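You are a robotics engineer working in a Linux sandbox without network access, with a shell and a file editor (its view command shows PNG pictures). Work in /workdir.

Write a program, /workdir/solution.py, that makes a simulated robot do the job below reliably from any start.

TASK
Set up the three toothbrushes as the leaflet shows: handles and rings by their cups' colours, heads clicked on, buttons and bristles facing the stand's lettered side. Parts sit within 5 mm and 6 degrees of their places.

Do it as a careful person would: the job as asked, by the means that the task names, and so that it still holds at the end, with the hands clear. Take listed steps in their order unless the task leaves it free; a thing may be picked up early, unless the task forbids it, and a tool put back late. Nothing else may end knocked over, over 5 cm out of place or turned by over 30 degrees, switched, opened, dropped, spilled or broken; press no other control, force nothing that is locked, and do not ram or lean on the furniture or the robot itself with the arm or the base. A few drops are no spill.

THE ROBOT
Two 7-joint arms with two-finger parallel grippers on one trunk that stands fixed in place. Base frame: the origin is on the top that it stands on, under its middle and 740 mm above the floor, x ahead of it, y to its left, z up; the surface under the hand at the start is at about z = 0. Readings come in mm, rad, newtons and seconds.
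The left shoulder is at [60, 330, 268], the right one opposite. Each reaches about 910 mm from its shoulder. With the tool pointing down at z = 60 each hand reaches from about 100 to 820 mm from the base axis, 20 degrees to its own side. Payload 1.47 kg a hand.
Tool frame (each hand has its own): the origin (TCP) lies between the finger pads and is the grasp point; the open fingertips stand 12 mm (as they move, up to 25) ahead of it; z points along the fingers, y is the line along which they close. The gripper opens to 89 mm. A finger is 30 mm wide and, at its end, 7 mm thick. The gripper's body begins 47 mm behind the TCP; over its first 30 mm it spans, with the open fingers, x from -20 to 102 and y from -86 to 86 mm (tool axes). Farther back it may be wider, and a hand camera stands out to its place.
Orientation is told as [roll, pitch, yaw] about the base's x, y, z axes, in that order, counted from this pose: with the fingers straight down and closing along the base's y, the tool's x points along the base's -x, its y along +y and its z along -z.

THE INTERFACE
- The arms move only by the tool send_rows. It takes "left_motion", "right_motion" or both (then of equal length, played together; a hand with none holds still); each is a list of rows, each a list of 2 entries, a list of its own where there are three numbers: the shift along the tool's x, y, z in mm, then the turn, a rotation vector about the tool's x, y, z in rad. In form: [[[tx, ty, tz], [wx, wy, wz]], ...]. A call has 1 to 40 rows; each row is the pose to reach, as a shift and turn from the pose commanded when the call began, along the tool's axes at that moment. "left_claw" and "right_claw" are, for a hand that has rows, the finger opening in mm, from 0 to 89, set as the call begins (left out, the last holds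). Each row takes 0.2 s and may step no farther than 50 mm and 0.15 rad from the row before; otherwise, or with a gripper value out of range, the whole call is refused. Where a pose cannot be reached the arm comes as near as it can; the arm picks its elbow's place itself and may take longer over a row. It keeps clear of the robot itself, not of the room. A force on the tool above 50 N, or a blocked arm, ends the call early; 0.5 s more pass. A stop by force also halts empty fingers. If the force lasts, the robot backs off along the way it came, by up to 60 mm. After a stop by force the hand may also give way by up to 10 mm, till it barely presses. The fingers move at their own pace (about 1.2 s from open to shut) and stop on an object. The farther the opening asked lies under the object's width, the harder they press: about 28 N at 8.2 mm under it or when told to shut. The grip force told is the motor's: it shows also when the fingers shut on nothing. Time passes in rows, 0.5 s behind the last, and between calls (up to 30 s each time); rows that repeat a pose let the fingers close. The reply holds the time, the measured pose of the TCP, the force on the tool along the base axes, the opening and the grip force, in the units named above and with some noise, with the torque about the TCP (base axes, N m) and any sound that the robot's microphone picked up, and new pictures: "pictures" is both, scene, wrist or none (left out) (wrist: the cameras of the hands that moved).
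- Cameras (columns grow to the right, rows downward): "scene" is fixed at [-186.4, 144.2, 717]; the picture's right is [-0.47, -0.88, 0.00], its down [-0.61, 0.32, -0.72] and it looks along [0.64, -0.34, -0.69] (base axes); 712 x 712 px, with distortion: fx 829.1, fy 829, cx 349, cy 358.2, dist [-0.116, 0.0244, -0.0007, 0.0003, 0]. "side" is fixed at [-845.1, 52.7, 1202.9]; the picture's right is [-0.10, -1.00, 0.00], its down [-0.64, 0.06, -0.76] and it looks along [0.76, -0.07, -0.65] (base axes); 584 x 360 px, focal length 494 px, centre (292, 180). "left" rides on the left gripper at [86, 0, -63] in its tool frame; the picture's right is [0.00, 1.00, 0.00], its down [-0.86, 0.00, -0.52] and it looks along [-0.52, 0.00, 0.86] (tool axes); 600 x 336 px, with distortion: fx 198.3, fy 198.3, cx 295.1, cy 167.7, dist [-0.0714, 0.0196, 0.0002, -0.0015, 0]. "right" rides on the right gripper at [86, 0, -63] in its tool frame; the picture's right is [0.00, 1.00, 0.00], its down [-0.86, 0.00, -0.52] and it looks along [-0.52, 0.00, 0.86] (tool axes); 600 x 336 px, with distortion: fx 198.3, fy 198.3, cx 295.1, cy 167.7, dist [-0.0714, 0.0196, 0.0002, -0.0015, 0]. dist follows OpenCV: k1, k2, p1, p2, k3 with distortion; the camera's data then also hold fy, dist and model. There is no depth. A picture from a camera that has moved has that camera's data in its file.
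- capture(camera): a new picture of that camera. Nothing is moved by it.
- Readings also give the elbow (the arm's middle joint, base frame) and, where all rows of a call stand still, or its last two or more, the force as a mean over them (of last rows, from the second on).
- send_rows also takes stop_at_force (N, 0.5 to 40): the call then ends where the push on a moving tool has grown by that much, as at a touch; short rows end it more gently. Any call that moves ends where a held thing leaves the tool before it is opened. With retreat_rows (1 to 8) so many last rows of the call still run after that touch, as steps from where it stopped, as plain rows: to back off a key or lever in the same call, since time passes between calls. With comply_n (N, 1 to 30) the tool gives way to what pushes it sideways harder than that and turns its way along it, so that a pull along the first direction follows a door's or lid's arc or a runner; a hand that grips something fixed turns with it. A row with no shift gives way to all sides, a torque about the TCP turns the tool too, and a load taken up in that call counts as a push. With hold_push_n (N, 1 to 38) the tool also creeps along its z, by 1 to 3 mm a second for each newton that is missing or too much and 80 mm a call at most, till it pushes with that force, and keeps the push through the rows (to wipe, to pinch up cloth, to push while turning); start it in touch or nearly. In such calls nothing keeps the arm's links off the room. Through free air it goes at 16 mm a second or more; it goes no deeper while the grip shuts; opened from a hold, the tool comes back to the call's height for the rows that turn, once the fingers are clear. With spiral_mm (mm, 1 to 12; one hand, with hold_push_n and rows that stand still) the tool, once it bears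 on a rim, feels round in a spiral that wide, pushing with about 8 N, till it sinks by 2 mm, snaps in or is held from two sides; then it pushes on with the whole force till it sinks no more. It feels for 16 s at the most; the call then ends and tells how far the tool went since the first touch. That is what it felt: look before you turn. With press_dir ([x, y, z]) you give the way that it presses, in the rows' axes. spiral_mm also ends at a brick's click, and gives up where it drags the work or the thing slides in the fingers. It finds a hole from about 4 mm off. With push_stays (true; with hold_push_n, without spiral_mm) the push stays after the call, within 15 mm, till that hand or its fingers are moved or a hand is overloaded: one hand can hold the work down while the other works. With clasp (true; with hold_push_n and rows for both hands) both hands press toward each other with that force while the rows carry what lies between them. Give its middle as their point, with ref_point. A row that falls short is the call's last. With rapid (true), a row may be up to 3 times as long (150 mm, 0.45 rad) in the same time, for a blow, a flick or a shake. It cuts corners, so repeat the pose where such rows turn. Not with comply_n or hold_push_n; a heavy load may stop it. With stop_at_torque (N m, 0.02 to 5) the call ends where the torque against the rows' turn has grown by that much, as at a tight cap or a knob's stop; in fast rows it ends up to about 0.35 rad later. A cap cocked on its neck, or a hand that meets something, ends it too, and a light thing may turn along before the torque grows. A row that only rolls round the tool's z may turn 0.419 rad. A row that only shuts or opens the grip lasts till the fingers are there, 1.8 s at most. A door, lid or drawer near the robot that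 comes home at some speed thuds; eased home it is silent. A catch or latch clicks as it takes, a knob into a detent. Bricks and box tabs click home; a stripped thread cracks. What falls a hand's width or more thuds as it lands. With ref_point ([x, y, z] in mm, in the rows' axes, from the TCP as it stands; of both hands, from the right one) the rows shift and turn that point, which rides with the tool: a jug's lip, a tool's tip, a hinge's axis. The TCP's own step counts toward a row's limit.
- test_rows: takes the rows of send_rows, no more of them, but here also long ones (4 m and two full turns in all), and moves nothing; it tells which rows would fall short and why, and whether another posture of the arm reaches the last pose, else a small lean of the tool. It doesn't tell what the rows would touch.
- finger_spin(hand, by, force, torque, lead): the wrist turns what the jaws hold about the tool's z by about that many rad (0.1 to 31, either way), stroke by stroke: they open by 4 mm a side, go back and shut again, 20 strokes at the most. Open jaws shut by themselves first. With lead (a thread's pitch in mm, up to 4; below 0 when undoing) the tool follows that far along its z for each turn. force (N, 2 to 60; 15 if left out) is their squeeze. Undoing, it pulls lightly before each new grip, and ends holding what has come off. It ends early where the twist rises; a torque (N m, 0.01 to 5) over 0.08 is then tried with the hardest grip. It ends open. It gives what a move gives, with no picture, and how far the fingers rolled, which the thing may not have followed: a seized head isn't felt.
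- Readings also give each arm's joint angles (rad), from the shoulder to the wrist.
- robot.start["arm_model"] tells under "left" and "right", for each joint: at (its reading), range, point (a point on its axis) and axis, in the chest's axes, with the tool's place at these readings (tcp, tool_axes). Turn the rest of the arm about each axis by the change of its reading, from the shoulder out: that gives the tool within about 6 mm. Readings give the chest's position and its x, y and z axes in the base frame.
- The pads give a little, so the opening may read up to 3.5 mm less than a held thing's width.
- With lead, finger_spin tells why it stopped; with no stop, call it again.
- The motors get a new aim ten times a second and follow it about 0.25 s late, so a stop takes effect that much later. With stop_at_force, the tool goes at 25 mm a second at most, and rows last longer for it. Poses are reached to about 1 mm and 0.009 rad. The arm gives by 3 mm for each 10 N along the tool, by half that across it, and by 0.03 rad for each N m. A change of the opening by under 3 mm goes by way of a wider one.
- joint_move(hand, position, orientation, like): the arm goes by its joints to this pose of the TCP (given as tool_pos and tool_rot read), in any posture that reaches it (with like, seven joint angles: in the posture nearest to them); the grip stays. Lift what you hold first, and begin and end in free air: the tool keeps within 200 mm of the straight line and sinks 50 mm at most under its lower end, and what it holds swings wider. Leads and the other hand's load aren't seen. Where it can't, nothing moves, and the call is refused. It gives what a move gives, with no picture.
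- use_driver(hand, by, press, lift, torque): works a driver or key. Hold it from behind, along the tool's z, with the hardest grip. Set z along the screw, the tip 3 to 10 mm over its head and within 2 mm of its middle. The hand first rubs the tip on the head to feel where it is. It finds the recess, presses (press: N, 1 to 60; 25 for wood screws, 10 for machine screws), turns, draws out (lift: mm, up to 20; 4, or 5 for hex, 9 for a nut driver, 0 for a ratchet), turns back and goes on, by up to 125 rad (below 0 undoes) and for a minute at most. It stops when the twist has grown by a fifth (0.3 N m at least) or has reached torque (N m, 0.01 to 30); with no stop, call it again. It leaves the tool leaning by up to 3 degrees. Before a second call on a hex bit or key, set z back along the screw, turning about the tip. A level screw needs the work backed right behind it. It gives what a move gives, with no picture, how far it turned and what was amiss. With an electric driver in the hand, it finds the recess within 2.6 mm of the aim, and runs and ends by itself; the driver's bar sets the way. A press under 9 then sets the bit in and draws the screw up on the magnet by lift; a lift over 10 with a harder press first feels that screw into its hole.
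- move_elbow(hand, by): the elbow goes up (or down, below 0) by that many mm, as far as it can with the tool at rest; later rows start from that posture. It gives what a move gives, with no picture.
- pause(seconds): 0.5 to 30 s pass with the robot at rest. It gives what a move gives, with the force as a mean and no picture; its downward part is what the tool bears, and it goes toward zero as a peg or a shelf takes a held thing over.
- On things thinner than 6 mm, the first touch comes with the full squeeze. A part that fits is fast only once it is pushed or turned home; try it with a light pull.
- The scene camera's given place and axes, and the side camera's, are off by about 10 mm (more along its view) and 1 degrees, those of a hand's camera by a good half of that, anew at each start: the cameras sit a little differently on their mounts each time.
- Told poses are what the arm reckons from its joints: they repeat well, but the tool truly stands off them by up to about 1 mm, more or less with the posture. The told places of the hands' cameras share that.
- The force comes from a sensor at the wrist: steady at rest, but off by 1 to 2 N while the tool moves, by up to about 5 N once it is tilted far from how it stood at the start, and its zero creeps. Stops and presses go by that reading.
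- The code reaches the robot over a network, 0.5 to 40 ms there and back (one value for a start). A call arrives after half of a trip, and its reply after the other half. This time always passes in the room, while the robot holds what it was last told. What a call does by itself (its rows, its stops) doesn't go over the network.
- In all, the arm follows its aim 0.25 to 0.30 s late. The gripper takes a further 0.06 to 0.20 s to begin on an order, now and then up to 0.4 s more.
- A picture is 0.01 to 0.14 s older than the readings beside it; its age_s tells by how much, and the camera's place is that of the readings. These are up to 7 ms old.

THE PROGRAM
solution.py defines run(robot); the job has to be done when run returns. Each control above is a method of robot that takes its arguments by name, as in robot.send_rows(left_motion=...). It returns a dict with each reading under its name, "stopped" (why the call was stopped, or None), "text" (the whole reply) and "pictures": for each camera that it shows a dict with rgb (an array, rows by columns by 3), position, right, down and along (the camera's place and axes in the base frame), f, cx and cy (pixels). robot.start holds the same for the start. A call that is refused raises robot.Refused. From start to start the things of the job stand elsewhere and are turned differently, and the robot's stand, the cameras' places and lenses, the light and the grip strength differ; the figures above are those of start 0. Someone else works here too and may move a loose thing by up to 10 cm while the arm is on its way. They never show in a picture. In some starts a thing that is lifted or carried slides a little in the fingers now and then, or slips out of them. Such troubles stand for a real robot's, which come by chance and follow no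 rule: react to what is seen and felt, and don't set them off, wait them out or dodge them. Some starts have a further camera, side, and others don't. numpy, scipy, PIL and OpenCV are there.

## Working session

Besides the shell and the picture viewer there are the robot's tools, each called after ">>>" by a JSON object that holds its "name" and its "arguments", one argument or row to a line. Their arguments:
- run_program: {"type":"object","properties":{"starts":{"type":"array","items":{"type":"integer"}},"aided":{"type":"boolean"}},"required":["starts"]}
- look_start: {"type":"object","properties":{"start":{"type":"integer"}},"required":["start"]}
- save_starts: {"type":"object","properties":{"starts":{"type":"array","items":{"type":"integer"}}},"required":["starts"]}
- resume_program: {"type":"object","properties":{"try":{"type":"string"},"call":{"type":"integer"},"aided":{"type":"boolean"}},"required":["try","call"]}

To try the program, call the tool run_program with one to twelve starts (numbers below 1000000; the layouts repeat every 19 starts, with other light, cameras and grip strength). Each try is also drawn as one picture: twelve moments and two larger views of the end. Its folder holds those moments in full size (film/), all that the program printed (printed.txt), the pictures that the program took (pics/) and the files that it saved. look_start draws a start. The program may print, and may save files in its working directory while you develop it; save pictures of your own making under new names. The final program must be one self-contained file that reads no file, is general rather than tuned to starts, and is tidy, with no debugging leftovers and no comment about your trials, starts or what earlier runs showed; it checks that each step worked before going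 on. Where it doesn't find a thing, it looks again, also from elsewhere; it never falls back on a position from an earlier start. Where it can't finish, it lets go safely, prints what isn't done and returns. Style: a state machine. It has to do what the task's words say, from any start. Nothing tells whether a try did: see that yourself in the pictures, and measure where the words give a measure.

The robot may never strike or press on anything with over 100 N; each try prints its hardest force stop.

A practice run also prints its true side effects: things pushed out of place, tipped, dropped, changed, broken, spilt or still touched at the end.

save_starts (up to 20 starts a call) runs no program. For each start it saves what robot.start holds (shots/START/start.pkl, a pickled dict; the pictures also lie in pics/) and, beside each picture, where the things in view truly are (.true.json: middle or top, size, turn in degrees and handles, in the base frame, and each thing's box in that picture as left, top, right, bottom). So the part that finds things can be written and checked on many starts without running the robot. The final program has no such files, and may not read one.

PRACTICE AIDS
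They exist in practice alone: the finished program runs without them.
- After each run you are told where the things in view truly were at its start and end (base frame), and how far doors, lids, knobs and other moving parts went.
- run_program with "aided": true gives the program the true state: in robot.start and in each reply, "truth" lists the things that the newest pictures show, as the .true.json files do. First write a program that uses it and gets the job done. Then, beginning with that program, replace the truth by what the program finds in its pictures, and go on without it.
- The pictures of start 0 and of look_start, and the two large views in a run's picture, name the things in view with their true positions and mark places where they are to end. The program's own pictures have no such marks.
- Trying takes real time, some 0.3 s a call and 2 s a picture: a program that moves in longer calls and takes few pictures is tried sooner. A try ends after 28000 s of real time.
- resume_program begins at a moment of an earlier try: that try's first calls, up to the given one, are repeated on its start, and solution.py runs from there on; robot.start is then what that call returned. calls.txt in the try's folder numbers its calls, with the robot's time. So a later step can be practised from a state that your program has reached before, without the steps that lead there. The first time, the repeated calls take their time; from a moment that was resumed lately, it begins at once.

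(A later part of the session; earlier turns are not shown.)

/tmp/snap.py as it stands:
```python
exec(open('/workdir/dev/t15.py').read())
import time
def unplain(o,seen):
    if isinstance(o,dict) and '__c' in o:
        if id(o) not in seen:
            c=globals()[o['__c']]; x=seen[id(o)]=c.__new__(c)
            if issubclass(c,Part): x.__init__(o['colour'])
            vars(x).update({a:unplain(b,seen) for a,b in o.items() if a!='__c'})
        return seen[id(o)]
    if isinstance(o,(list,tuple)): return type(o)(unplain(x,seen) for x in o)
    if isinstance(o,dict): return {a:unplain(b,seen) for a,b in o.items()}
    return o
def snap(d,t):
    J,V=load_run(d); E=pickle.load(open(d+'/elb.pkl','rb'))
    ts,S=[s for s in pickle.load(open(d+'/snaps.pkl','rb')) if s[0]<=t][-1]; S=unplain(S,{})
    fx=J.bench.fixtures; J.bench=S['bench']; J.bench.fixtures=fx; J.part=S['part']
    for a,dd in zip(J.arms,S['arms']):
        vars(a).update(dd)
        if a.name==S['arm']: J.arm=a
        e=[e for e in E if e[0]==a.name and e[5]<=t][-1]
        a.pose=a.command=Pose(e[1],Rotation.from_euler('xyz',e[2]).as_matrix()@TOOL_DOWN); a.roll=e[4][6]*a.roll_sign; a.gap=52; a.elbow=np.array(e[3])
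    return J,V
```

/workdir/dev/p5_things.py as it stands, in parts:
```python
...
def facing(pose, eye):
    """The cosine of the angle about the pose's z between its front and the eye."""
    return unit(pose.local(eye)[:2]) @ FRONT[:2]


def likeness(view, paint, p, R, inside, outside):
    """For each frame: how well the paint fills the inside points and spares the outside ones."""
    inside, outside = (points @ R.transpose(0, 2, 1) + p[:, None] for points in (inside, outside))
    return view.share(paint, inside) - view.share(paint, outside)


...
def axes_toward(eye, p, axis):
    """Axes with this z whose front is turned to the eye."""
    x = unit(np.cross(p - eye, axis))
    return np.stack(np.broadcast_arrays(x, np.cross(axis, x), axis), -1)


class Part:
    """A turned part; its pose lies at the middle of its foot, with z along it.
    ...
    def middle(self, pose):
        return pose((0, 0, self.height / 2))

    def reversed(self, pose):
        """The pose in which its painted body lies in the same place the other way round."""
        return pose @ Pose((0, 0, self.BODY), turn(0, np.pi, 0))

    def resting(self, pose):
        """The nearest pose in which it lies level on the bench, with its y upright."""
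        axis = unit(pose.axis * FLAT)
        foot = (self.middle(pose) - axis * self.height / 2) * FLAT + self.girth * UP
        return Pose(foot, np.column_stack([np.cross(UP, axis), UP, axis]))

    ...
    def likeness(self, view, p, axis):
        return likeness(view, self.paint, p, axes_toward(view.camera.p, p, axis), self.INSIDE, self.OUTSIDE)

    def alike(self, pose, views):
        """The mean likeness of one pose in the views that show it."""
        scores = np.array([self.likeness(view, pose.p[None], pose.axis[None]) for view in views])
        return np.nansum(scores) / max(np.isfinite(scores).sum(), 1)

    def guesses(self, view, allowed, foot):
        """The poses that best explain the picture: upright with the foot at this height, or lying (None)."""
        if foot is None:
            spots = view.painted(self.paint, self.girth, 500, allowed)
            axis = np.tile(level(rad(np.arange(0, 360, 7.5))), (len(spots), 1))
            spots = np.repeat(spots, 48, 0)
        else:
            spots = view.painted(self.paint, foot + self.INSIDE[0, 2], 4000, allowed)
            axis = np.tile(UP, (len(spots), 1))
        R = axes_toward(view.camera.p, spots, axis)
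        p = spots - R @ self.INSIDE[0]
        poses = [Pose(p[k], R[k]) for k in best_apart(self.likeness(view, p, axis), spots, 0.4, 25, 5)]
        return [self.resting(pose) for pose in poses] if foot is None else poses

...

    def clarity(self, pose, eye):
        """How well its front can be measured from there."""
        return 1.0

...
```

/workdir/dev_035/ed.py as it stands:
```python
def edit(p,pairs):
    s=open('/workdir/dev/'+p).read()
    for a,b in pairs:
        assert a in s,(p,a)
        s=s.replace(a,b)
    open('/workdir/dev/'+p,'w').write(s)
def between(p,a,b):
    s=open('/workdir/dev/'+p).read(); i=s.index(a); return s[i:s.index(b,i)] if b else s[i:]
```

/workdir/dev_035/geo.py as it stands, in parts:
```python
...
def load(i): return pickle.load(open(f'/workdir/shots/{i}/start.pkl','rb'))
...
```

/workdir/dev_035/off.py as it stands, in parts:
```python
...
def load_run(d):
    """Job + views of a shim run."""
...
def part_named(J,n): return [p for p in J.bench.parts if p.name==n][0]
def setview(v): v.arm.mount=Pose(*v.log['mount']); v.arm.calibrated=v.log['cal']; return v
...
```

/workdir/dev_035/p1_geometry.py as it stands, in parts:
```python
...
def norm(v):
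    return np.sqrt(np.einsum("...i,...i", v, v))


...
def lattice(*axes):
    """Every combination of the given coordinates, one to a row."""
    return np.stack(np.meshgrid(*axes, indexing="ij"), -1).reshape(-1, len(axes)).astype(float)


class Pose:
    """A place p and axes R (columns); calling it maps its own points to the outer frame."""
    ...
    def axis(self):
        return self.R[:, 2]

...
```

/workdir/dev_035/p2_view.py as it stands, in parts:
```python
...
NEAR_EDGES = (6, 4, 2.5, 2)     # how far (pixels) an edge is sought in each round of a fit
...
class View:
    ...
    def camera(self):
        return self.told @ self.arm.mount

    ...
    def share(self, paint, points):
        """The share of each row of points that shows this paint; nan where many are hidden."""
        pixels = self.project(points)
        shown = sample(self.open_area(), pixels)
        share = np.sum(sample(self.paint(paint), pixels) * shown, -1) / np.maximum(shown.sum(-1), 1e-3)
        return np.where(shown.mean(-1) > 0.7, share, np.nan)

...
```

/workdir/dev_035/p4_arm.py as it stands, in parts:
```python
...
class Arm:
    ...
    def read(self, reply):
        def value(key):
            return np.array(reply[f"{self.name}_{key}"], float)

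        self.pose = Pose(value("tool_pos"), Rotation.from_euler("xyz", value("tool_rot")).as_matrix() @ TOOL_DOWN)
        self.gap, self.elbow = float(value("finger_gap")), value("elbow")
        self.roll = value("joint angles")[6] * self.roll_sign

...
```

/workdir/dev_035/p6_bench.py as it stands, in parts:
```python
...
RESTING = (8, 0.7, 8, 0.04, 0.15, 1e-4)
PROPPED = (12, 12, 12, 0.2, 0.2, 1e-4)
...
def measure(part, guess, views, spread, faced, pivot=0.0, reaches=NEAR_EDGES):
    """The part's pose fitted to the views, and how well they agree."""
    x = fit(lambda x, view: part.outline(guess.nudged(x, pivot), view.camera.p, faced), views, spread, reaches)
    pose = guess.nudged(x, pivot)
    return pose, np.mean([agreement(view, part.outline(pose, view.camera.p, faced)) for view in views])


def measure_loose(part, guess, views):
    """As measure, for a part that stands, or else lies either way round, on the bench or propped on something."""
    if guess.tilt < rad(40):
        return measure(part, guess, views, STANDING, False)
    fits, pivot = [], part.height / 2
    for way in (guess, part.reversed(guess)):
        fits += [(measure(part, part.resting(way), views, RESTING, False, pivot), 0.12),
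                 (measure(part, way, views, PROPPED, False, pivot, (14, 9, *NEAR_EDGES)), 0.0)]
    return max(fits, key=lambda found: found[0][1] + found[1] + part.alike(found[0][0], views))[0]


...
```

```bash
cd /workdir; sed -n 60,90p dev/off.py | cut -c1-200; cat > /tmp/t2.py <<'E'
exec(open('/tmp/snap.py').read())
import re
D=[]
for f in sorted(glob.glob('runs/0[23]*/printed.txt')):
    T=[l for l in open(f) if 'LYING x' in l and re.match(r'\s+#\d+ \w+ handle',l)]
    d=os.path.dirname(f)
    if not T or not os.path.exists(d+'/log.pkl'): continue
    try: J,V=load_run(d)
    except Exception as e: print(d,e); continue
    prev=[]
    for l in T:
        m=re.match(r'\s+#(\d+) (\w+ handle) LYING x(\d).*err \[(.*?)\].*tilt \S+/(\d+)',l)
        if not m: continue
        k,n=int(m[1]),int(m[3]); prev.append(k)
        if not 75<int(m[5])<110 or np.linalg.norm(np.array(m[4].split(),float))>35 or k>=len(V): continue
        views=[setview(V[j]) for j in prev[-n:]]; v=views[-1]; p=part_named(J,m[2])
        if m[2] not in v.log['parts']: continue
        guess=Pose(*v.log['parts'][m[2]])
        c=np.array([t for t in v.log['truth'] if 'handle' in t['name'] and p.colour in t['name']][0]['centre'])
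        fits=[];pivot=83
        for way in (guess,p.reversed(guess)):
            fits+=[(*measure(p,p.resting(way),views,RESTING,False,pivot),.12),(*measure(p,way,views,PROPPED,False,pivot,(14,9,*NEAR_EDGES)),0)]
        row=[]
        for pose,a,b in fits:
            def neck(v,P):
                R=axes_toward(v.camera.p,pose.p[None],pose.axis[None]); return P@R.transpose(0,2,1)+pose.p
            base=np.nanmean([Part.likeness(p,v,pose.p[None],pose.axis[None]) for v in views])
            g=[v.share('grey',neck(v,p.NECK))[0] for v in views]; w=[v.share('white',neck(v,p.NECK))[0] for v in views]
            row.append((norm(p.middle(pose)-c),a,b,base,p.alike(pose,views),g,w,pose))
        D.append((d,k,prev[-n:],m[2],[r[:-1]+((r[-1].p,r[-1].R),) for r in row]))
        best=max(row,key=lambda r:r[1]+r[2]+r[4])
        print(d[5:],k,n,'BAD' if best[0]>15 else '   ',' | '.join(f"e{r[0]:.0f} {r[1]+r[2]:.2f} {r[3]:.2f} g{np.nanmean(r[5]):.1f} w{np.nanmean(r[6]):.1f}" for r in row),flush=True)
pickle.dump(D,open('/tmp/flip.pkl','wb'))
E
python3 /tmp/t2.py 2>&1 | grep -v Warn | grep -v nanmean | cut -c1-170
```

```text
def restore(J,v):
    l=v.log; b=J.bench
    if l['stand']: b.stand.pose=Pose(*l['stand'][:2]); b.stand.order=l['stand'][2]
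    for p in b.parts: p.pose=Pose(*l['parts'][p.name]) if p.name in l['parts'] else None
def part_named(J,n): return [p for p in J.bench.parts if p.name==n][0]
def setview(v): v.arm.mount=Pose(*v.log['mount']); v.arm.calibrated=v.log['cal']; return v
def table(i):
    T={t['name']:np.array(t['centre'],float)*(1,1,0) for t in truth(i)}
    return upright(T['pink toothbrush handle'],bearing(T['teal toothbrush handle']-T['yellow toothbrush handle'])-np.pi/2)
def startview(i,k):
    c=pickle.load(open(f'/workdir/shots/{i}/start.pkl','rb'))['pictures'][k]; a=FakeArm(); a.pose=Pose(); a.gap=0; return View(c,a)
def scatter(x,y,c,title,W=620,H=400):
    im=np.full((H,W,3),255,np.uint8); x0,x1,y0,y1=x.min(),x.max(),y.min(),y.max()
    X=lambda v:int(45+(v-x0)/(x1-x0+1e-9)*(W-60)); Y=lambda v:int(H-25-(v-y0)/(y1-y0+1e-9)*(H-50))
    for v in np.linspace(x0,x1,7): cv2.line(im,(X(v),20),(X(v),H-25),(225,225,225)); cv2.putText(im,f"{v:.3g}",(X(v)-15,H-8),0,.4,(0,0,0))
    for v in np.linspace(y0,y1,7): cv2.line(im,(45,Y(v)),(W-15,Y(v)),(225,225,225)); cv2.putText(im,f"{v:.3g}",(2,Y(v)+4),0,.4,(0,0,0))
    for a,b,k in zip(x,y,c): cv2.circle(im,(X(a),Y(b)),2,(220,0,0) if k else (0,0,220),-1)
    cv2.putText(im,title,(200,14),0,.5,(0,0,0)); return im
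022_start6 19 1     e30 0.92 1.00 g0.4 w0.0 | e26 0.90 1.00 g0.3 w0.0 | e2 1.03 1.00 g0.4 w0.3 | e4 0.90 1.00 g0.5 w0.5
022_start6 20 2     e2 1.07 1.00 g0.7 w0.7 | e3 0.95 1.00 g0.8 w0.8 | e29 0.97 1.00 g0.2 w0.0 | e28 0.84 1.00 g0.5 w0.0
022_start6 21 3     e2 1.08 1.00 g0.7 w0.7 | e2 0.96 1.00 g0.7 w0.7 | e29 0.94 0.94 g0.2 w0.0 | e29 0.81 0.97 g0.2 w0.0
025_start23 30 1 BAD e2 1.12 nan gnan wnan | e2 1.00 nan gnan wnan | e29 0.89 0.94 g0.0 w0.0 | e26 0.89 0.94 g0.0 w0.0
025_start23 31 2 BAD e28 0.96 0.96 g0.0 w0.0 | e30 0.85 0.91 g0.0 w0.0 | e2 1.12 nan gnan wnan | e3 1.00 nan gnan wnan
025_start23 32 3 BAD e29 0.90 0.96 g0.0 w0.0 | e29 0.83 0.95 g0.0 w0.0 | e2 1.04 0.56 g0.5 w0.3 | e2 0.93 0.67 g0.0 w0.0
025_start23 37 1     e1 1.02 1.00 g0.5 w0.5 | e2 0.90 1.00 g0.5 w0.5 | e28 0.86 1.00 g0.0 w0.0 | e23 0.88 1.00 g0.0 w0.0
025_start23 38 2     e2 1.04 1.00 g0.8 w0.8 | e2 0.92 1.00 g0.8 w0.8 | e28 0.89 0.92 g0.0 w0.0 | e28 0.76 0.91 g0.0 w0.0
025_start23 39 3     e1 1.01 1.00 g0.6 w0.5 | e1 0.89 1.00 g0.6 w0.5 | e28 0.83 0.94 g0.0 w0.0 | e28 0.72 0.94 g0.0 w0.0
025_start23 40 3     e1 1.04 1.00 g0.5 w0.5 | e2 0.92 1.00 g0.5 w0.5 | e27 0.91 0.96 g0.1 w0.0 | e27 0.79 0.94 g0.1 w0.0
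025_start26 28 1     e32 0.41 0.35 g0.1 w0.0 | e28 0.89 0.92 g0.2 w0.0 | e15 0.55 1.00 g0.8 w0.5 | e8 0.82 1.00 g0.5 w0.4
025_start26 29 2     e15 0.56 1.00 g1.0 w0.6 | e4 0.83 1.00 g0.8 w0.5 | e33 0.51 0.46 g0.0 w0.0 | e28 0.85 0.93 g0.2 w0.0
025_start26 30 3     e14 0.46 0.94 g0.9 w0.5 | e4 0.85 1.00 g0.8 w0.5 | e32 0.48 0.45 g0.2 w0.1 | e28 0.77 0.91 g0.2 w0.0
027_start24 7 1 BAD e34 0.60 0.90 g0.0 w0.0 | e41 0.87 1.00 g0.0 w0.0 | e3 0.62 0.83 g0.0 w0.0 | e13 0.83 0.83 g0.0 w0.0
027_start24 8 2 BAD e4 0.82 0.92 g0.2 w0.1 | e7 0.65 0.99 g0.6 w0.2 | e27 0.92 1.00 g0.4 w0.0 | e31 0.65 1.00 g0.0 w0.0
027_start24 9 3 BAD e4 0.86 0.95 g0.5 w0.2 | e6 0.70 1.00 g0.9 w0.3 | e27 0.88 1.00 g0.2 w0.0 | e28 0.64 1.00 g0.1 w0.0
028_start24 6 1 BAD e29 0.93 1.00 g0.7 w0.0 | e44 0.80 0.95 g0.0 w0.0 | e2 0.92 1.00 g0.8 w0.0 | e24 0.83 1.00 g0.3 w0.0
028_start24 7 2     e2 0.52 1.00 g0.8 w0.0 | e22 0.48 1.00 g0.5 w0.0 | e29 0.52 1.00 g0.7 w0.0 | e44 0.40 0.96 g0.0 w0.0
028_start24 11 1 BAD e2 0.71 0.92 g0.8 w0.6 | e25 0.70 0.94 g1.0 w0.5 | e27 0.71 0.90 g0.9 w0.0 | e29 0.60 0.89 g0.5 w0.0
028_start24 12 2     e5 0.78 0.90 g1.0 w0.9 | e10 0.63 0.95 g0.5 w0.3 | e27 0.68 0.93 g0.6 w0.0 | e23 0.65 0.93 g0.3 w0.0
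028_start24 13 3     e2 0.59 0.75 g0.6 w0.3 | e9 0.57 0.97 g0.4 w0.2 | e26 0.57 0.88 g0.4 w0.0 | e25 0.56 0.92 g0.3 w0.0
028_start24 15 1 BAD e4 0.33 0.26 g0.0 w0.0 | e17 0.76 0.38 g0.0 w0.0 | e26 0.52 0.79 g0.0 w0.0 | e67 0.48 0.86 g0.0 w0.0
028_start24 16 2 BAD e4 0.63 0.70 g0.5 w0.4 | e7 0.49 0.68 g0.5 w0.4 | e30 0.57 0.96 g0.0 w0.0 | e30 0.51 0.96 g0.2 w0.0
028_start24 17 3     e2 0.66 0.79 g0.7 w0.6 | e2 0.54 0.79 g0.7 w0.6 | e29 0.64 0.96 g0.1 w0.0 | e29 0.53 0.96 g0.2 w0.0
032_start34 26 1     e15 0.57 0.98 g0.9 w0.5 | e13 0.84 1.00 g0.9 w0.3 | e33 0.65 0.48 g0.0 w0.0 | e32 0.95 1.00 g0.0 w0.0
032_start34 27 2     e17 0.43 0.77 g0.5 w0.2 | e2 0.60 1.00 g0.7 w0.5 | e31 0.48 0.38 g0.0 w0.0 | e29 0.68 1.00 g0.1 w0.0
032_start34 28 3     e14 0.44 0.89 g0.8 w0.7 | e3 0.66 1.00 g0.6 w0.4 | e33 0.44 0.48 g0.0 w0.0 | e29 0.69 1.00 g0.3 w0.0
032_start34 40 1     e1 1.03 1.00 g0.2 w0.1 | e2 0.91 1.00 g0.0 w0.0 | e28 0.98 1.00 g0.0 w0.0 | e27 0.85 1.00 g0.0 w0.0
032_start34 41 2     e0 1.02 1.00 g0.5 w0.4 | e0 0.90 1.00 g0.5 w0.4 | e29 0.97 1.00 g0.0 w0.0 | e28 0.85 1.00 g0.0 w0.0
032_start34 42 3     e1 1.01 1.00 g0.4 w0.3 | e1 0.89 1.00 g0.4 w0.3 | e28 0.96 1.00 g0.0 w0.0 | e28 0.85 1.00 g0.0 w0.0
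032_start35 38 1     e26 0.84 1.00 g0.0 w0.0 | e24 0.87 1.00 g0.0 w0.0 | e5 0.99 1.00 g0.0 w0.0 | e1 0.90 1.00 g0.5 w0.2
032_start35 39 2     e2 1.02 1.00 g0.5 w0.5 | e1 0.91 1.00 g0.8 w0.5 | e33 0.88 1.00 g0.0 w0.0 | e32 0.77 1.00 g0.0 w0.0
032_start35 40 3     e2 0.96 0.89 g0.4 w0.3 | e1 0.90 0.94 g0.5 w0.3 | e31 0.86 1.00 g0.2 w0.0 | e32 0.76 1.00 g0.1 w0.0
032_start35 42 1     e1 0.97 1.00 g0.5 w0.5 | e3 0.85 1.00 g0.0 w0.0 | e28 0.86 1.00 g0.0 w0.0 | e24 0.85 1.00 g0.0 w0.0
032_start35 43 2     e1 1.04 1.00 g0.8 w0.7 | e0 0.91 1.00 g0.8 w0.7 | e29 0.88 1.00 g0.0 w0.0 | e29 0.75 1.00 g0.0 w0.0
032_start35 44 3     e1 1.03 1.00 g0.6 w0.6 | e0 0.91 1.00 g0.6 w0.5 | e28 0.89 0.99 g0.0 w0.0 | e28 0.77 0.99 g0.0 w0.0
032_start36 19 1     e3 1.00 1.00 g0.6 w0.2 | e3 0.88 1.00 g0.5 w0.2 | e27 0.85 1.00 g0.5 w0.4 | e21 0.88 1.00 g0.3 w0.0
032_start36 20 2     e1 1.06 1.00 g0.6 w0.5 | e1 0.94 1.00 g0.6 w0.5 | e29 0.89 1.00 g0.5 w0.5 | e29 0.78 1.00 g0.5 w0.5
032_start36 21 3     e1 1.06 1.00 g0.7 w0.5 | e1 0.95 1.00 g0.7 w0.5 | e29 0.90 0.81 g0.2 w0.2 | e29 0.78 0.81 g0.2 w0.2
032_start37 20 1     e2 0.99 1.00 g0.5 w0.2 | e2 0.87 1.00 g0.6 w0.2 | e30 0.91 1.00 g0.5 w0.0 | e24 0.85 1.00 g0.0 w0.0
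032_start37 21 2     e1 1.04 1.00 g0.8 w0.6 | e1 0.92 1.00 g0.8 w0.6 | e30 0.96 1.00 g0.2 w0.0 | e29 0.85 1.00 g0.1 w0.0
032_start37 22 3     e1 1.05 1.00 g0.7 w0.6 | e1 0.93 1.00 g0.7 w0.6 | e29 0.97 1.00 g0.3 w0.0 | e29 0.86 1.00 g0.3 w0.0
032_start37 36 1     e3 0.98 1.00 g1.0 w1.0 | e9 0.80 1.00 g0.8 w0.5 | e29 0.89 1.00 g0.3 w0.0 | e21 0.91 1.00 g0.0 w0.0
032_start37 37 2     e2 1.00 1.00 g0.9 w0.8 | e2 0.89 1.00 g0.9 w0.8 | e29 0.93 1.00 g0.0 w0.0 | e29 0.79 1.00 g0.0 w0.0
032_start37 38 3     e2 1.03 1.00 g0.9 w0.8 | e2 0.92 1.00 g0.9 w0.8 | e29 0.92 0.92 g0.1 w0.0 | e29 0.80 0.92 g0.2 w0.0
032_start37 53 1 BAD e2 1.03 1.00 g0.5 w0.5 | e3 0.91 1.00 g0.0 w0.0 | e28 0.99 1.00 g0.8 w0.0 | e28 0.86 1.00 g0.9 w0.0
032_start37 54 2 BAD e28 1.05 1.00 g0.8 w0.0 | e28 0.91 1.00 g0.8 w0.0 | e1 1.03 1.00 g0.5 w0.2 | e3 0.91 1.00 g0.1 w0.0
032_start37 55 1     e34 0.95 0.99 g0.0 w0.0 | e40 0.78 1.00 g1.0 w1.0 | e2 1.09 1.00 g1.0 w1.0 | e7 0.95 1.00 g1.0 w1.0
032_start37 56 2     e2 1.08 1.00 g1.0 w0.9 | e5 0.97 1.00 g1.0 w0.8 | e35 0.93 0.99 g0.2 w0.0 | e41 0.80 1.00 g1.0 w0.9
032_start37 60 1     e2 1.02 1.00 g0.5 w0.5 | e2 0.91 1.00 g0.5 w0.5 | e26 0.90 1.00 g0.5 w0.5 | e22 0.88 1.00 g0.5 w0.5
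032_start37 61 2     e1 1.04 0.98 g0.8 w0.7 | e1 0.90 0.98 g0.8 w0.7 | e29 0.85 0.89 g0.2 w0.1 | e28 0.75 0.89 g0.2 w0.0
032_start37 62 3     e1 1.03 0.98 g0.8 w0.7 | e1 0.91 0.98 g0.8 w0.7 | e29 0.91 0.93 g0.2 w0.2 | e28 0.78 0.93 g0.2 w0.2
032_start38 29 1     e8 0.90 1.00 g0.6 w0.0 | e1 0.87 1.00 g0.5 w0.2 | e28 0.90 1.00 g0.0 w0.0 | e23 0.87 1.00 g0.0 w0.0
032_start38 30 2     e2 1.04 1.00 g0.8 w0.6 | e1 0.93 1.00 g0.8 w0.6 | e28 0.90 1.00 g0.0 w0.0 | e31 0.80 1.00 g0.0 w0.0
032_start38 31 3     e1 1.02 1.00 g0.7 w0.5 | e1 0.91 1.00 g0.7 w0.5 | e28 0.89 1.00 g0.2 w0.0 | e28 0.77 1.00 g0.2 w0.0
032_start39 19 1     e30 0.91 0.90 g0.2 w0.0 | e27 0.90 0.94 g0.0 w0.0 | e2 0.96 1.00 g0.5 w0.5 | e10 0.81 1.00 g1.0 w0.7
032_start39 20 2     e2 1.00 1.00 g0.7 w0.7 | e3 0.85 1.00 g0.8 w0.8 | e29 0.93 0.90 g0.2 w0.0 | e29 0.81 0.91 g0.0 w0.0
032_start39 21 3     e2 1.00 1.00 g0.7 w0.6 | e2 0.88 1.00 g0.7 w0.6 | e30 0.90 0.86 g0.1 w0.0 | e29 0.76 0.94 g0.0 w0.0
032_start39 39 1     e14 0.61 1.00 g0.8 w0.5 | e11 0.84 1.00 g0.7 w0.5 | e32 0.68 0.60 g0.0 w0.0 | e28 0.88 1.00 g0.4 w0.0
032_start39 40 2     e14 0.51 0.77 g0.9 w0.8 | e2 0.78 1.00 g0.8 w0.8 | e27 0.43 0.38 g0.0 w0.0 | e28 0.76 1.00 g0.2 w0.0
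032_start39 41 3     e13 0.55 0.85 g1.0 w0.8 | e2 0.73 1.00 g0.8 w0.8 | e32 0.57 0.55 g0.0 w0.0 | e28 0.75 1.00 g0.1 w0.0
032_start39 42 3     e13 0.66 1.00 g1.0 w1.0 | e8 0.86 1.00 g1.0 w1.0 | e32 0.60 0.76 g0.0 w0.0 | e32 0.73 1.00 g0.2 w0.0
032_start39 43 3 BAD e13 0.61 1.00 g1.0 w0.8 | e15 0.85 1.00 g0.5 w0.0 | e30 0.65 0.68 g0.0 w0.0 | e38 0.76 0.93 g0.0 w0.0
032_start39 54 1 BAD e23 0.18 0.02 g0.0 w0.0 | e10 0.08 0.00 g0.7 w0.2 | e15 0.18 0.00 g0.0 w0.0 | e18 0.05 0.04 g0.0 w0.0
032_start39 58 1 BAD e20 0.25 0.00 g0.0 w0.0 | e31 0.09 0.00 g0.0 w0.0 | e8 0.24 0.00 g0.0 w0.0 | e12 0.13 0.00 g0.0 w0.0
032_start41 19 1     e2 1.03 1.00 g0.5 w0.5 | e2 0.90 1.00 g0.5 w0.4 | e29 0.92 1.00 g0.4 w0.3 | e21 0.90 0.90 g0.1 w0.0
032_start41 20 2     e1 1.07 1.00 g0.8 w0.4 | e1 0.95 1.00 g0.8 w0.4 | e29 0.95 1.00 g0.1 w0.0 | e29 0.84 1.00 g0.0 w0.0
032_start41 21 3     e1 1.08 1.00 g0.8 w0.5 | e1 0.96 1.00 g0.8 w0.4 | e29 0.91 0.97 g0.1 w0.0 | e29 0.78 0.97 g0.1 w0.0
032_start41 36 1     e2 1.00 1.00 g0.8 w0.5 | e10 0.84 1.00 g0.8 w0.1 | e31 0.89 1.00 g0.1 w0.0 | e24 0.91 1.00 g0.1 w0.0
032_start41 37 2     e2 1.06 1.00 g0.8 w0.8 | e2 0.94 1.00 g0.8 w0.8 | e30 0.93 1.00 g0.0 w0.0 | e30 0.82 1.00 g0.1 w0.0
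032_start41 38 3     e2 1.07 1.00 g0.9 w0.8 | e3 0.95 1.00 g1.0 w0.8 | e30 0.94 0.89 g0.1 w0.0 | e30 0.81 0.89 g0.1 w0.0
032_start42 24 1     e11 0.56 1.00 g0.7 w0.5 | e14 0.84 1.00 g0.9 w0.5 | e31 0.67 0.59 g0.0 w0.0 | e29 0.83 0.95 g0.0 w0.0
032_start42 25 2     e14 0.47 0.83 g0.6 w0.3 | e2 0.66 1.00 g0.8 w0.7 | e25 0.48 0.44 g0.0 w0.0 | e29 0.69 0.98 g0.0 w0.0
032_start42 26 3     e10 0.53 1.00 g0.8 w0.6 | e2 0.67 1.00 g0.5 w0.4 | e31 0.53 0.58 g0.0 w0.0 | e29 0.69 0.98 g0.0 w0.0
035_start150 33 1 BAD e7 0.97 0.83 g0.0 w0.0 | e4 0.86 0.89 g0.0 w0.0 | e29 0.85 1.00 g0.0 w0.0 | e26 0.77 1.00 g0.0 w0.0
035_start150 34 2     e29 0.86 1.00 g0.0 w0.0 | e29 0.72 1.00 g0.0 w0.0 | e5 1.01 0.83 g0.0 w0.0 | e2 0.89 0.83 g0.0 w0.0
035_start150 35 3 BAD e3 0.96 0.72 g0.0 w0.0 | e1 0.88 0.79 g0.1 w0.0 | e28 0.83 1.00 g0.0 w0.0 | e28 0.77 1.00 g0.0 w0.0
035_start150 36 3 BAD e29 0.85 1.00 g0.0 w0.0 | e28 0.77 1.00 g0.0 w0.0 | e5 0.97 0.79 g0.0 w0.0 | e1 0.92 0.84 g0.1 w0.0
035_start150 41 1     e5 0.95 0.97 g0.0 w0.0 | e1 0.86 1.00 g0.5 w0.4 | e29 0.82 0.98 g0.0 w0.0 | e24 0.83 0.93 g0.5 w0.5
035_start150 42 2     e1 0.99 0.96 g0.8 w0.7 | e1 0.89 0.96 g0.8 w0.7 | e29 0.77 0.77 g0.0 w0.0 | e29 0.77 0.83 g0.2 w0.2
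035_start150 43 3     e1 1.00 0.98 g0.7 w0.6 | e0 0.88 0.98 g0.7 w0.7 | e29 0.84 0.85 g0.0 w0.0 | e29 0.81 0.89 g0.3 w0.3
035_start156 29 1     e29 0.94 1.00 g0.0 w0.0 | e25 0.91 1.00 g0.0 w0.0 | e1 1.02 1.00 g0.5 w0.5 | e2 0.90 1.00 g0.3 w0.3
035_start156 30 2     e1 1.01 1.00 g0.8 w0.8 | e1 0.89 1.00 g0.7 w0.7 | e28 1.02 1.00 g0.0 w0.0 | e28 0.90 1.00 g0.0 w0.0
035_start156 31 3     e1 1.01 0.89 g0.5 w0.5 | e1 0.89 0.89 g0.5 w0.5 | e28 0.98 1.00 g0.1 w0.0 | e28 0.86 1.00 g0.1 w0.0
035_start156 33 1     e3 0.95 1.00 g0.5 w0.5 | e4 0.83 1.00 g0.0 w0.0 | e29 0.84 1.00 g0.0 w0.0 | e25 0.84 1.00 g0.0 w0.0
035_start156 34 2     e1 1.03 1.00 g0.8 w0.8 | e1 0.91 1.00 g0.8 w0.8 | e30 0.85 0.97 g0.0 w0.0 | e29 0.72 0.97 g0.0 w0.0
035_start156 35 3     e1 1.03 1.00 g0.7 w0.6 | e1 0.91 1.00 g0.7 w0.6 | e29 0.87 0.98 g0.0 w0.0 | e29 0.75 0.98 g0.0 w0.0
035_start158 22 1     e3 1.03 1.00 g0.3 w0.3 | e7 0.84 1.00 g0.0 w0.0 | e30 0.88 1.00 g0.4 w0.4 | e26 0.86 1.00 g0.5 w0.5
035_start158 23 2     e2 1.07 1.00 g0.6 w0.6 | e2 0.95 1.00 g0.6 w0.6 | e29 0.95 1.00 g0.5 w0.5 | e29 0.83 1.00 g0.5 w0.5
035_start158 24 3 BAD e2 1.04 0.94 g0.4 w0.4 | e2 0.92 0.94 g0.4 w0.4 | e29 0.99 1.00 g0.5 w0.5 | e29 0.86 1.00 g0.5 w0.4
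035_start158 25 3 BAD e28 1.02 1.00 g0.4 w0.0 | e28 0.89 1.00 g0.4 w0.0 | e2 1.03 0.94 g0.3 w0.3 | e2 0.91 0.94 g0.3 w0.3
035_start158 26 3 BAD e29 0.99 1.00 g0.1 w0.0 | e29 0.87 1.00 g0.0 w0.0 | e2 0.97 0.92 g0.0 w0.0 | e2 0.87 0.91 g0.0 w0.0
035_start159 19 1     e28 0.90 0.95 g0.0 w0.0 | e25 0.87 0.97 g0.0 w0.0 | e2 1.02 1.00 g0.4 w0.2 | e2 0.90 1.00 g0.4 w0.2
035_start159 20 2     e2 1.05 1.00 g0.7 w0.6 | e2 0.93 1.00 g0.7 w0.5 | e28 0.95 0.89 g0.0 w0.0 | e28 0.84 0.95 g0.0 w0.0
035_start159 21 3     e2 1.01 1.00 g0.5 w0.4 | e2 0.89 1.00 g0.5 w0.3 | e29 0.91 0.92 g0.1 w0.0 | e28 0.79 0.93 g0.1 w0.0
035_start159 22 3     e2 1.03 1.00 g0.7 w0.6 | e2 0.91 1.00 g0.7 w0.6 | e29 0.94 0.97 g0.3 w0.0 | e29 0.83 0.98 g0.3 w0.0
```

```bash
cd /workdir; cat > /tmp/t3.py <<'E'
exec(open('/tmp/snap.py').read())
import warnings; warnings.simplefilter('ignore')
D=pickle.load(open('/tmp/flip.pkl','rb')); D=[x for x in D if max(r[1] for r in x[4])>.45]
F=[]; last=None
NECK2=lattice((-4,0,4),(0,),(141,143,145))
NECK3=lattice((-4,0,4),(-5,),(141,143,145))
for d,k,ks,name,row in D:
    if d!=last: J,V=load_run(d); last=d
    views=[setview(V[j]) for j in ks]; p=part_named(J,name); f=[]
    for r in row:
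        pose=Pose(*r[-1])
        def pts(v,P): return P@axes_toward(v.camera.p,pose.p[None],pose.axis[None]).transpose(0,2,1)+pose.p
        sh=lambda c,P:np.nan_to_num(np.nanmean([v.share(c,pts(v,P))[0] for v in views]))
        inside=np.nanmean([v.share(p.paint,pts(v,p.INSIDE))[0] for v in views]); outside=np.nanmean([v.share(p.paint,pts(v,p.OUTSIDE))[0] for v in views])
        f.append((r[0],r[1]+r[2],np.nan_to_num(r[3]),r[4],sh('white',p.NECK),sh('white',NECK2),sh('white',NECK3),sh('grey',p.NECK),sh('bench',lattice((0,),(0,),(143,150,154,158,162))),np.nan_to_num(inside),np.nan_to_num(outside)))
    F.append(f)
F=np.array(F); np.save('/tmp/flipF.npy',F); print(F.shape)
def bad(S): 
    k=S.argmax(1); e=F[np.arange(len(F)),k,0]; good=F[...,0]<19
    margin=np.where(good,S,-9).max(1)-np.where(good,-9,S).max(1)
    return int((e>19).sum()),int((margin<.05).sum()),round(float(np.median(e)),1),round(float(e[e<19].mean()),2)
print('now',bad(F[...,1]+F[...,3]))
for a in (1,.5,.25):
  for nm,j in (('w',4),('w2',5),('w3',6)):
    print(a,nm,[bad(F[...,1]+a*F[...,2]+b*F[...,j]) for b in (.2,.4,.8)])
  print(a,'shaft',[bad(F[...,1]+a*F[...,2]-b*F[...,8]) for b in (.2,.4,.8)])
  print(a,'both',[bad(F[...,1]+a*F[...,2]-b*F[...,8]+b*F[...,5]) for b in (.2,.4,.8)])
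  print(a,'inside only',[bad(F[...,1]+a*F[...,9]+b*F[...,5]) for b in (.2,.4,.8)])
for x,f in zip(D,F):
    if f[f[:,0].argmin(),2]<.9: print(x[0],x[1],f[f[:,0].argmin(),9:])
E
python3 /tmp/t3.py
```

```text
(94, 4, 11)
now (18, 24, 2.1, 2.77)
1 w [(17, 26, 1.9, 2.49), (15, 18, 1.9, 2.42), (13, 17, 1.9, 2.69)]
1 w2 [(16, 25, 2.0, 2.58), (14, 17, 1.9, 2.69), (13, 14, 1.9, 2.68)]
1 w3 [(16, 19, 1.9, 2.48), (12, 15, 1.9, 2.56), (7, 11, 1.9, 2.67)]
1 shaft [(9, 15, 2.0, 2.97), (7, 9, 2.0, 2.96), (5, 8, 2.0, 2.98)]
1 both [(7, 11, 1.9, 2.84), (5, 7, 1.9, 2.77), (3, 5, 1.9, 2.77)]
1 inside only [(6, 13, 2.0, 2.82), (5, 7, 1.9, 2.97), (4, 6, 1.9, 2.9)]
0.5 w [(10, 23, 1.9, 2.8), (9, 16, 1.9, 2.74), (8, 15, 1.9, 2.96)]
0.5 w2 [(10, 22, 2.0, 2.93), (8, 13, 1.9, 2.94), (7, 11, 1.9, 2.88)]
0.5 w3 [(9, 16, 1.9, 2.75), (4, 13, 1.9, 2.92), (6, 8, 1.9, 2.91)]
0.5 shaft [(7, 11, 2.0, 2.96), (5, 7, 2.0, 2.95), (5, 8, 2.0, 2.92)]
0.5 both [(5, 8, 2.0, 2.95), (3, 4, 1.9, 2.79), (3, 4, 1.9, 2.77)]
0.5 inside only [(6, 13, 2.0, 2.86), (5, 7, 1.9, 2.97), (4, 6, 1.9, 2.9)]
0.25 w [(7, 17, 1.9, 2.8), (8, 11, 1.9, 2.74), (8, 11, 1.9, 3.04)]
0.25 w2 [(7, 14, 2.0, 2.93), (7, 9, 1.9, 2.98), (6, 8, 1.9, 2.89)]
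0.25 w3 [(7, 12, 1.9, 2.8), (3, 9, 1.9, 2.94), (5, 7, 1.9, 2.9)]
0.25 shaft [(5, 9, 2.0, 2.95), (5, 7, 2.0, 2.95), (8, 11, 2.0, 2.58)]
0.25 both [(3, 6, 2.0, 2.94), (3, 4, 1.9, 2.83), (2, 4, 1.9, 2.78)]
0.25 inside only [(6, 12, 2.0, 2.78), (5, 7, 1.9, 2.89), (4, 6, 1.9, 2.82)]
runs/025_start23 30 [1. 0.]
runs/025_start23 31 [1. 0.]
runs/025_start23 32 [0.99 0.41]
runs/027_start24 7 [1.   0.17]
runs/028_start24 13 [0.94 0.17]
runs/028_start24 15 [1.   0.74]
runs/028_start24 16 [1.  0.3]
runs/028_start24 17 [1.   0.21]
runs/035_start150 33 [1.   0.11]
runs/035_start150 34 [1.   0.17]
runs/035_start150 35 [1.   0.21]
runs/035_start150 36 [1.   0.16]
runs/035_start156 31 [1.   0.11]
```

```bash
cd /workdir; cat > /tmp/e2.py <<'E'
exec(open('/workdir/dev/ed.py').read())
edit('p5_things.py',[('''    def guesses(self, view, allowed, foot):''','''    def top_seen(self, pose, views):
        """How clearly the views show its top end where this pose has it, beyond what its outline tells."""
        return 0.0

    def guesses(self, view, allowed, foot):'''),
('''    def clarity(self, pose, eye):
        return facing(pose, eye) ** 2''','''    def top_seen(self, pose, views):
        """The neck is white, and the shaft hides the bench."""
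        neck, shaft = pose(lattice((-4, 0, 4), (0,), (141, 143, 145))), pose(lattice((0,), (0,), range(146, 163, 4)))
        shares = np.array([view.share("white", neck) - view.share("bench", shaft) for view in views])
        return np.nansum(shares) / max(np.isfinite(shares).sum(), 1)

    def clarity(self, pose, eye):
        return facing(pose, eye) ** 2''')])
edit('p6_bench.py',[('''    return max(fits, key=lambda found: found[0][1] + found[1] + part.alike(found[0][0], views))[0]''',
'''    scores = [agrees + bonus + part.alike(pose, views) + part.top_seen(pose, views) for (pose, agrees), bonus in fits]
    return fits[np.argmax(scores)][0]''')])
E
python3 /tmp/e2.py; cat > /tmp/t3b.py <<'E'
exec(open('/tmp/snap.py').read())
import warnings; warnings.simplefilter('ignore')
D=pickle.load(open('/tmp/flip.pkl','rb')); D=[x for x in D if max(r[1] for r in x[4])>.45]
F=[]; last=None
for d,k,ks,name,row in D:
    if d!=last: J,V=load_run(d); last=d
    views=[setview(V[j]) for j in ks]; p=part_named(J,name)
    F.append([(r[0],r[1]+r[2]+r[4],p.top_seen(Pose(*r[-1]),views)) for r in row])
F=np.array(F)
for b in (0,.4,.6,.8,1,1.3):
    S=F[...,1]+b*F[...,2]; e=F[np.arange(len(F)),S.argmax(1),0]; print(b,(e>19).sum(),e[e<19].mean().round(2),(e>6).sum(),[(D[k][0][5:],D[k][1]) for k in np.flatnonzero(e>19)] if b>.5 else '')
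E
python3 /tmp/t3b.py; for r in runs/03[25]_*; do grep -v '^\.\.\.\.' $r/printed.txt | grep -A9 -E '^\[.*pick head' | grep -A8 -E 'hover \w+ \(.*down' | grep -E 'hover|find|STANDING a|LYING|\): ' | cut -c1-120 | sed "s|^|${r:5} |"; done | head -70
```

```text
0 18 2.77 26 
0.4 5 2.77 14 
0.6 4 2.83 14 [('025_start23', 31), ('027_start24', 7), ('027_start24', 8), ('028_start24', 6)]
0.8 3 2.82 13 [('027_start24', 7), ('027_start24', 8), ('028_start24', 6)]
1 3 2.84 13 [('027_start24', 7), ('027_start24', 8), ('028_start24', 6)]
1.3 2 2.95 14 [('027_start24', 7), ('028_start24', 6)]
032_start35     hover right ([180.0, 15.0], 50.0) down roll -1.69 unreachable 0
032_start35     #80 head for the yel LYING x3 a=1.00 at [ 595.9 -262.5    7.8] err [-0.1  1.5 -1.6] yaw -179.9 tilt 91.3/95
032_start35     #82 head for the yel STANDING a=1.00 d=[0.7 0.7 0. ] err [ 1.1 -1.7 -0.5] yaw 151.0 tilt 0.2/0
032_start35     hover left ([180.0, 0.0], 12.0) down roll -0.72 unreachable 0
032_start35     #101 head for the tea LYING x3 a=1.00 at [416.5  74.3   7.9] err [-0.5  1.3 -0.6] yaw -17.4 tilt 90.8/92
032_start35     #103 head for the tea LYING x1 a=1.00 at [298.8   0.3   8.1] err [-0.2 -1.7 -0.4] yaw -17.4 tilt 90.1/92
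032_start35     #104 head for the tea LYING x2 a=1.00 at [299.    0.    7.8] err [ 0.  -1.9 -0.6] yaw -16.6 tilt 91.0/92
032_start35     hover left ([0.0, -42.0], 50.0) down roll -2.24 unreachable 0
032_start35     #105 head for the tea LYING x3 a=1.00 at [299.1   0.1   7.9] err [ 0.1 -1.8 -0.6] yaw -16.5 tilt 91.0/92
032_start35     #107 head for the tea STANDING a=1.00 d=[ 0.2 -0.5  0. ] err [-0.5  2.2 -0.5] yaw 86.0 tilt 0.1/0
032_start36     hover right ([160.0, 30.0], 50.0) down roll 1.15 unreachable 0
032_start36     #83 head for the tea LYING x3 a=0.97 at [ 681.1 -295.8    7.6] err [ 2.1  1.2 -0.9] yaw -17.5 tilt 90.7/92
032_start36     #85 head for the tea STANDING a=1.00 d=[-0.5  0.8  0. ] err [-1.1  2.2 -0.5] yaw 80.0 tilt 0.1/0
032_start39     hover right ([0.0, -42.0], 50.0) down roll -2.69 unreachable 0
032_start39     #125 head for the tea LYING x3 a=0.99 at [ 326.3 -457.3    7.5] err [ 1.3  0.7 -1. ] yaw -16.2 tilt 91.2/92
032_start39     #127 head for the tea STANDING a=1.00 d=[-2.   0.5  0. ] err [ 1.9 -0.5 -0.5] yaw 91.0 tilt 0.1/0
032_start41     hover right ([0.0, -42.0], 66.0) down roll 2.62 unreachable 0
032_start41     #90 head for the pin LYING x3 a=1.00 at [ 299.9 -339.     7.8] err [ 1.9 -0.  -0.6] yaw 16.8 tilt 90.9/92
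032_start41     #92 head for the pin STANDING a=1.00 d=[0.5 0.9 0. ] err [-0.6 -1.1 -0.5] yaw -91.0 tilt 0.2/0
032_start42     hover left ([0.0, -42.0], 50.0) down roll -2.29 unreachable 1
032_start42     #60 head for the yel LYING x3 a=1.00 at [380.2 -59.3   7.8] err [ 0.2  0.8 -1.6] yaw 179.9 tilt 92.4/95
032_start42     #62 head for the yel STANDING a=1.00 d=[0.4 0.4 0. ] err [-1.1 -1.9 -0.5] yaw -177.0 tilt 0.1/0
032_start42     hover left ([0.0, -42.0], 50.0) down roll -2.29 unreachable 0
032_start42     #74 head for the pin LYING x3 a=1.00 at [432.5  73.5   8.1] err [-0.5  1.6 -0.4] yaw 16.6 tilt 90.9/92
032_start42     #76 head for the pin STANDING a=1.00 d=[-1.   0.5  0. ] err [ 1.4 -1.3 -0.5] yaw -90.0 tilt 0.1/0
032_start42     hover left ([180.0, 30.0], 66.0) down roll -0.38 unreachable 0
032_start42     #88 head for the tea LYING x3 a=1.00 at [424.6 146.    8. ] err [ 0.6 -1.  -0.4] yaw 16.5 tilt 91.2/92
032_start42     #90 head for the tea STANDING a=1.00 d=[-5.   3.5  0. ] err [-1.3  2.3 -0.5] yaw -90.0 tilt 0.1/0
032_start42     hover left ([180.0, 15.0], 50.0) down roll 1.87 unreachable 0
032_start42     #98 head for the tea LYING x3 a=1.00 at [204.8   2.4   7.9] err [ 0.9  2.4 -0.6] yaw 16.8 tilt 91.4/92
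032_start42     #100 head for the tea STANDING a=1.00 d=[ 0.5 -0.5  0. ] err [-0.9  0.2 -0.5] yaw -75.0 tilt 0.1/0
032_start44     hover right ([180.0, 0.0], 50.0) down roll 0.67 unreachable 0
032_start44     #71 head for the yel LYING x3 a=1.00 at [410.8 -43.    7.9] err [ 0.8 -2.  -0.5] yaw 16.7 tilt 89.7/92
032_start44     #73 head for the yel STANDING a=1.00 d=[ 1.3  0.8 -0. ] err [ 2.2  0.3 -0.5] yaw -84.0 tilt 0.1/0
032_start44     hover right ([0.0, -42.0], 50.0) down roll -2.52 unreachable 0
032_start44     #85 head for the pin LYING x3 a=1.00 at [ 430.8 -182.1    8.1] err [ 2.8  0.9 -0.4] yaw -16.4 tilt 90.7/92
032_start44     #87 head for the pin STANDING a=0.97 d=[ 0.8 -0.5  0. ] err [-0.4  1.7 -0.5] yaw 92.0 tilt 0.1/0
035_start150     hover right ([0.0, -15.0], 50.0) down roll -2.78 unreachable 0
035_start150     #73 head for the yel LYING x3 a=1.00 at [ 527.7 -164.5    9.3] err [-0.4  0.5 -1.2] yaw 1.0 tilt 90.5/87
035_start150     #75 head for the yel LYING x1 a=1.00 at [ 451.6 -375.1    8.2] err [ 0.6 -1.1 -2.3] yaw 3.7 tilt 89.8/87
035_start150     #76 head for the yel LYING x2 a=1.00 at [ 450.2 -374.6    9.3] err [-0.9 -0.6 -1.2] yaw 1.6 tilt 89.0/87
035_start150     hover right ([0.0, -42.0], 50.0) down roll -2.36 unreachable 0
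035_start150     #77 head for the yel LYING x3 a=1.00 at [ 450.5 -374.6    9.2] err [-0.6 -0.6 -1.3] yaw 1.7 tilt 89.0/87
035_start150     #79 head for the yel STANDING a=0.86 d=[-0.   0.7  0. ] err [-0.5  1.3 -0.5] yaw -0.0 tilt 0.1/0
035_start150     hover right ([180.0, 30.0], 66.0) down roll -0.66 unreachable 0
035_start150     #91 head for the pin LYING x3 a=1.00 at [ 366.6 -128.4    7.4] err [-0.4  0.6 -2. ] yaw 179.4 tilt 92.2/95
035_start151     hover right ([-20.0, 30.0], 12.0) down roll 0.7 unreachable 1
035_start151     #76 head for the tea LYING x3 a=1.00 at [ 320.5 -196.7    7.5] err [ 0.5  0.3 -1.9] yaw -179.4 tilt 92.1/95
035_start151 pick (head for the teal handle): the fingers didn't close on it
035_start151     hover right ([180.0, -50.0], 12.0) down roll -2.87 unreachable 0
035_start151     #77 head for the tea LYING x3 a=0.87 at [ 320.4 -197.1    8. ] err [ 0.4 -1.2 -1.5] yaw -174.1 tilt 92.0/95
035_start151     #79 head for the tea LYING x1 a=1.00 at [248.4 -74.9   8.1] err [-0.6  1.1 -1.4] yaw 176.7 tilt 90.3/95
035_start151     #80 head for the tea LYING x2 a=1.00 at [248.9 -75.2   7.8] err [-0.1  0.8 -1.6] yaw 179.0 tilt 92.6/95
035_start151     hover left ([180.0, 30.0], 50.0) down roll 0.42 unreachable 0
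035_start151     #81 head for the tea LYING x3 a=1.00 at [248.9 -75.3   7.8] err [-0.1  0.8 -1.6] yaw 179.5 tilt 92.6/95
035_start151     #83 head for the tea STANDING a=1.00 d=[0.  1.6 0. ] err [-0.9 -1.5 -0.5] yaw 169.0 tilt 0.0/0
035_start152     hover right ([0.0, -42.0], 50.0) down roll -2.74 unreachable 0
035_start152     #60 head for the yel LYING x3 a=1.00 at [ 533.2 -308.5    8.1] err [ 0.2  1.5 -0.4] yaw -17.6 tilt 91.2/92
035_start152       ! 802.4 stopped in row 8 (right hand): the held thing left the tool; the commanded pose is now the measured one
035_start152 place (head for the yellow handle): stopped in row 8 (right hand): the held thing left the tool; the commanded pose is n
035_start152     find [61, 62, 63] [ 515.7 -322.4    8.3] err [-1.3 -1.4 -0.1] yaw 16.7 tilt 90.4/92
035_start152     hover right ([180.0, 30.0], 50.0) down roll 0.4 unreachable 0
035_start152     #66 head for the yel LYING x3 a=1.00 at [ 515.5 -322.7    8.3] err [-1.5 -1.6 -0.2] yaw 16.3 tilt 90.3/92
035_start152     #68 head for the yel STANDING a=1.00 d=[ 1.   0.2 -0. ] err [ 0.4  1.6 -0.5] yaw -91.0 tilt 0.1/0
035_start153     hover right ([160.0, 30.0], 50.0) down roll 0.4 unreachable 0
035_start153     #83 head for the pin LYING x3 a=1.00 at [ 333.8 -250.6    8.6] err [ 0.9  0.4 -1.9] yaw -0.2 tilt 88.9/87
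035_start153     #85 head for the pin STANDING a=0.78 d=[-0.9  1.4 -0. ] err [ 1.2 -0.5 -0.5] yaw -1.0 tilt 0.0/0
035_start153     hover right ([180.0, -50.0], 12.0) down roll 2.5 unreachable 0
035_start153     #93 head for the pin LYING x3 a=0.98 at [ 372.7 -170.3   14.9] err [ 0.   0.5 -0.5] yaw -0.4 tilt 77.6/79
035_start153     #95 head for the pin LYING x1 a=1.00 at [300.5  97.7   8.1] err [ 1.5 -1.3 -2.3] yaw 1.2 tilt 89.7/87
```

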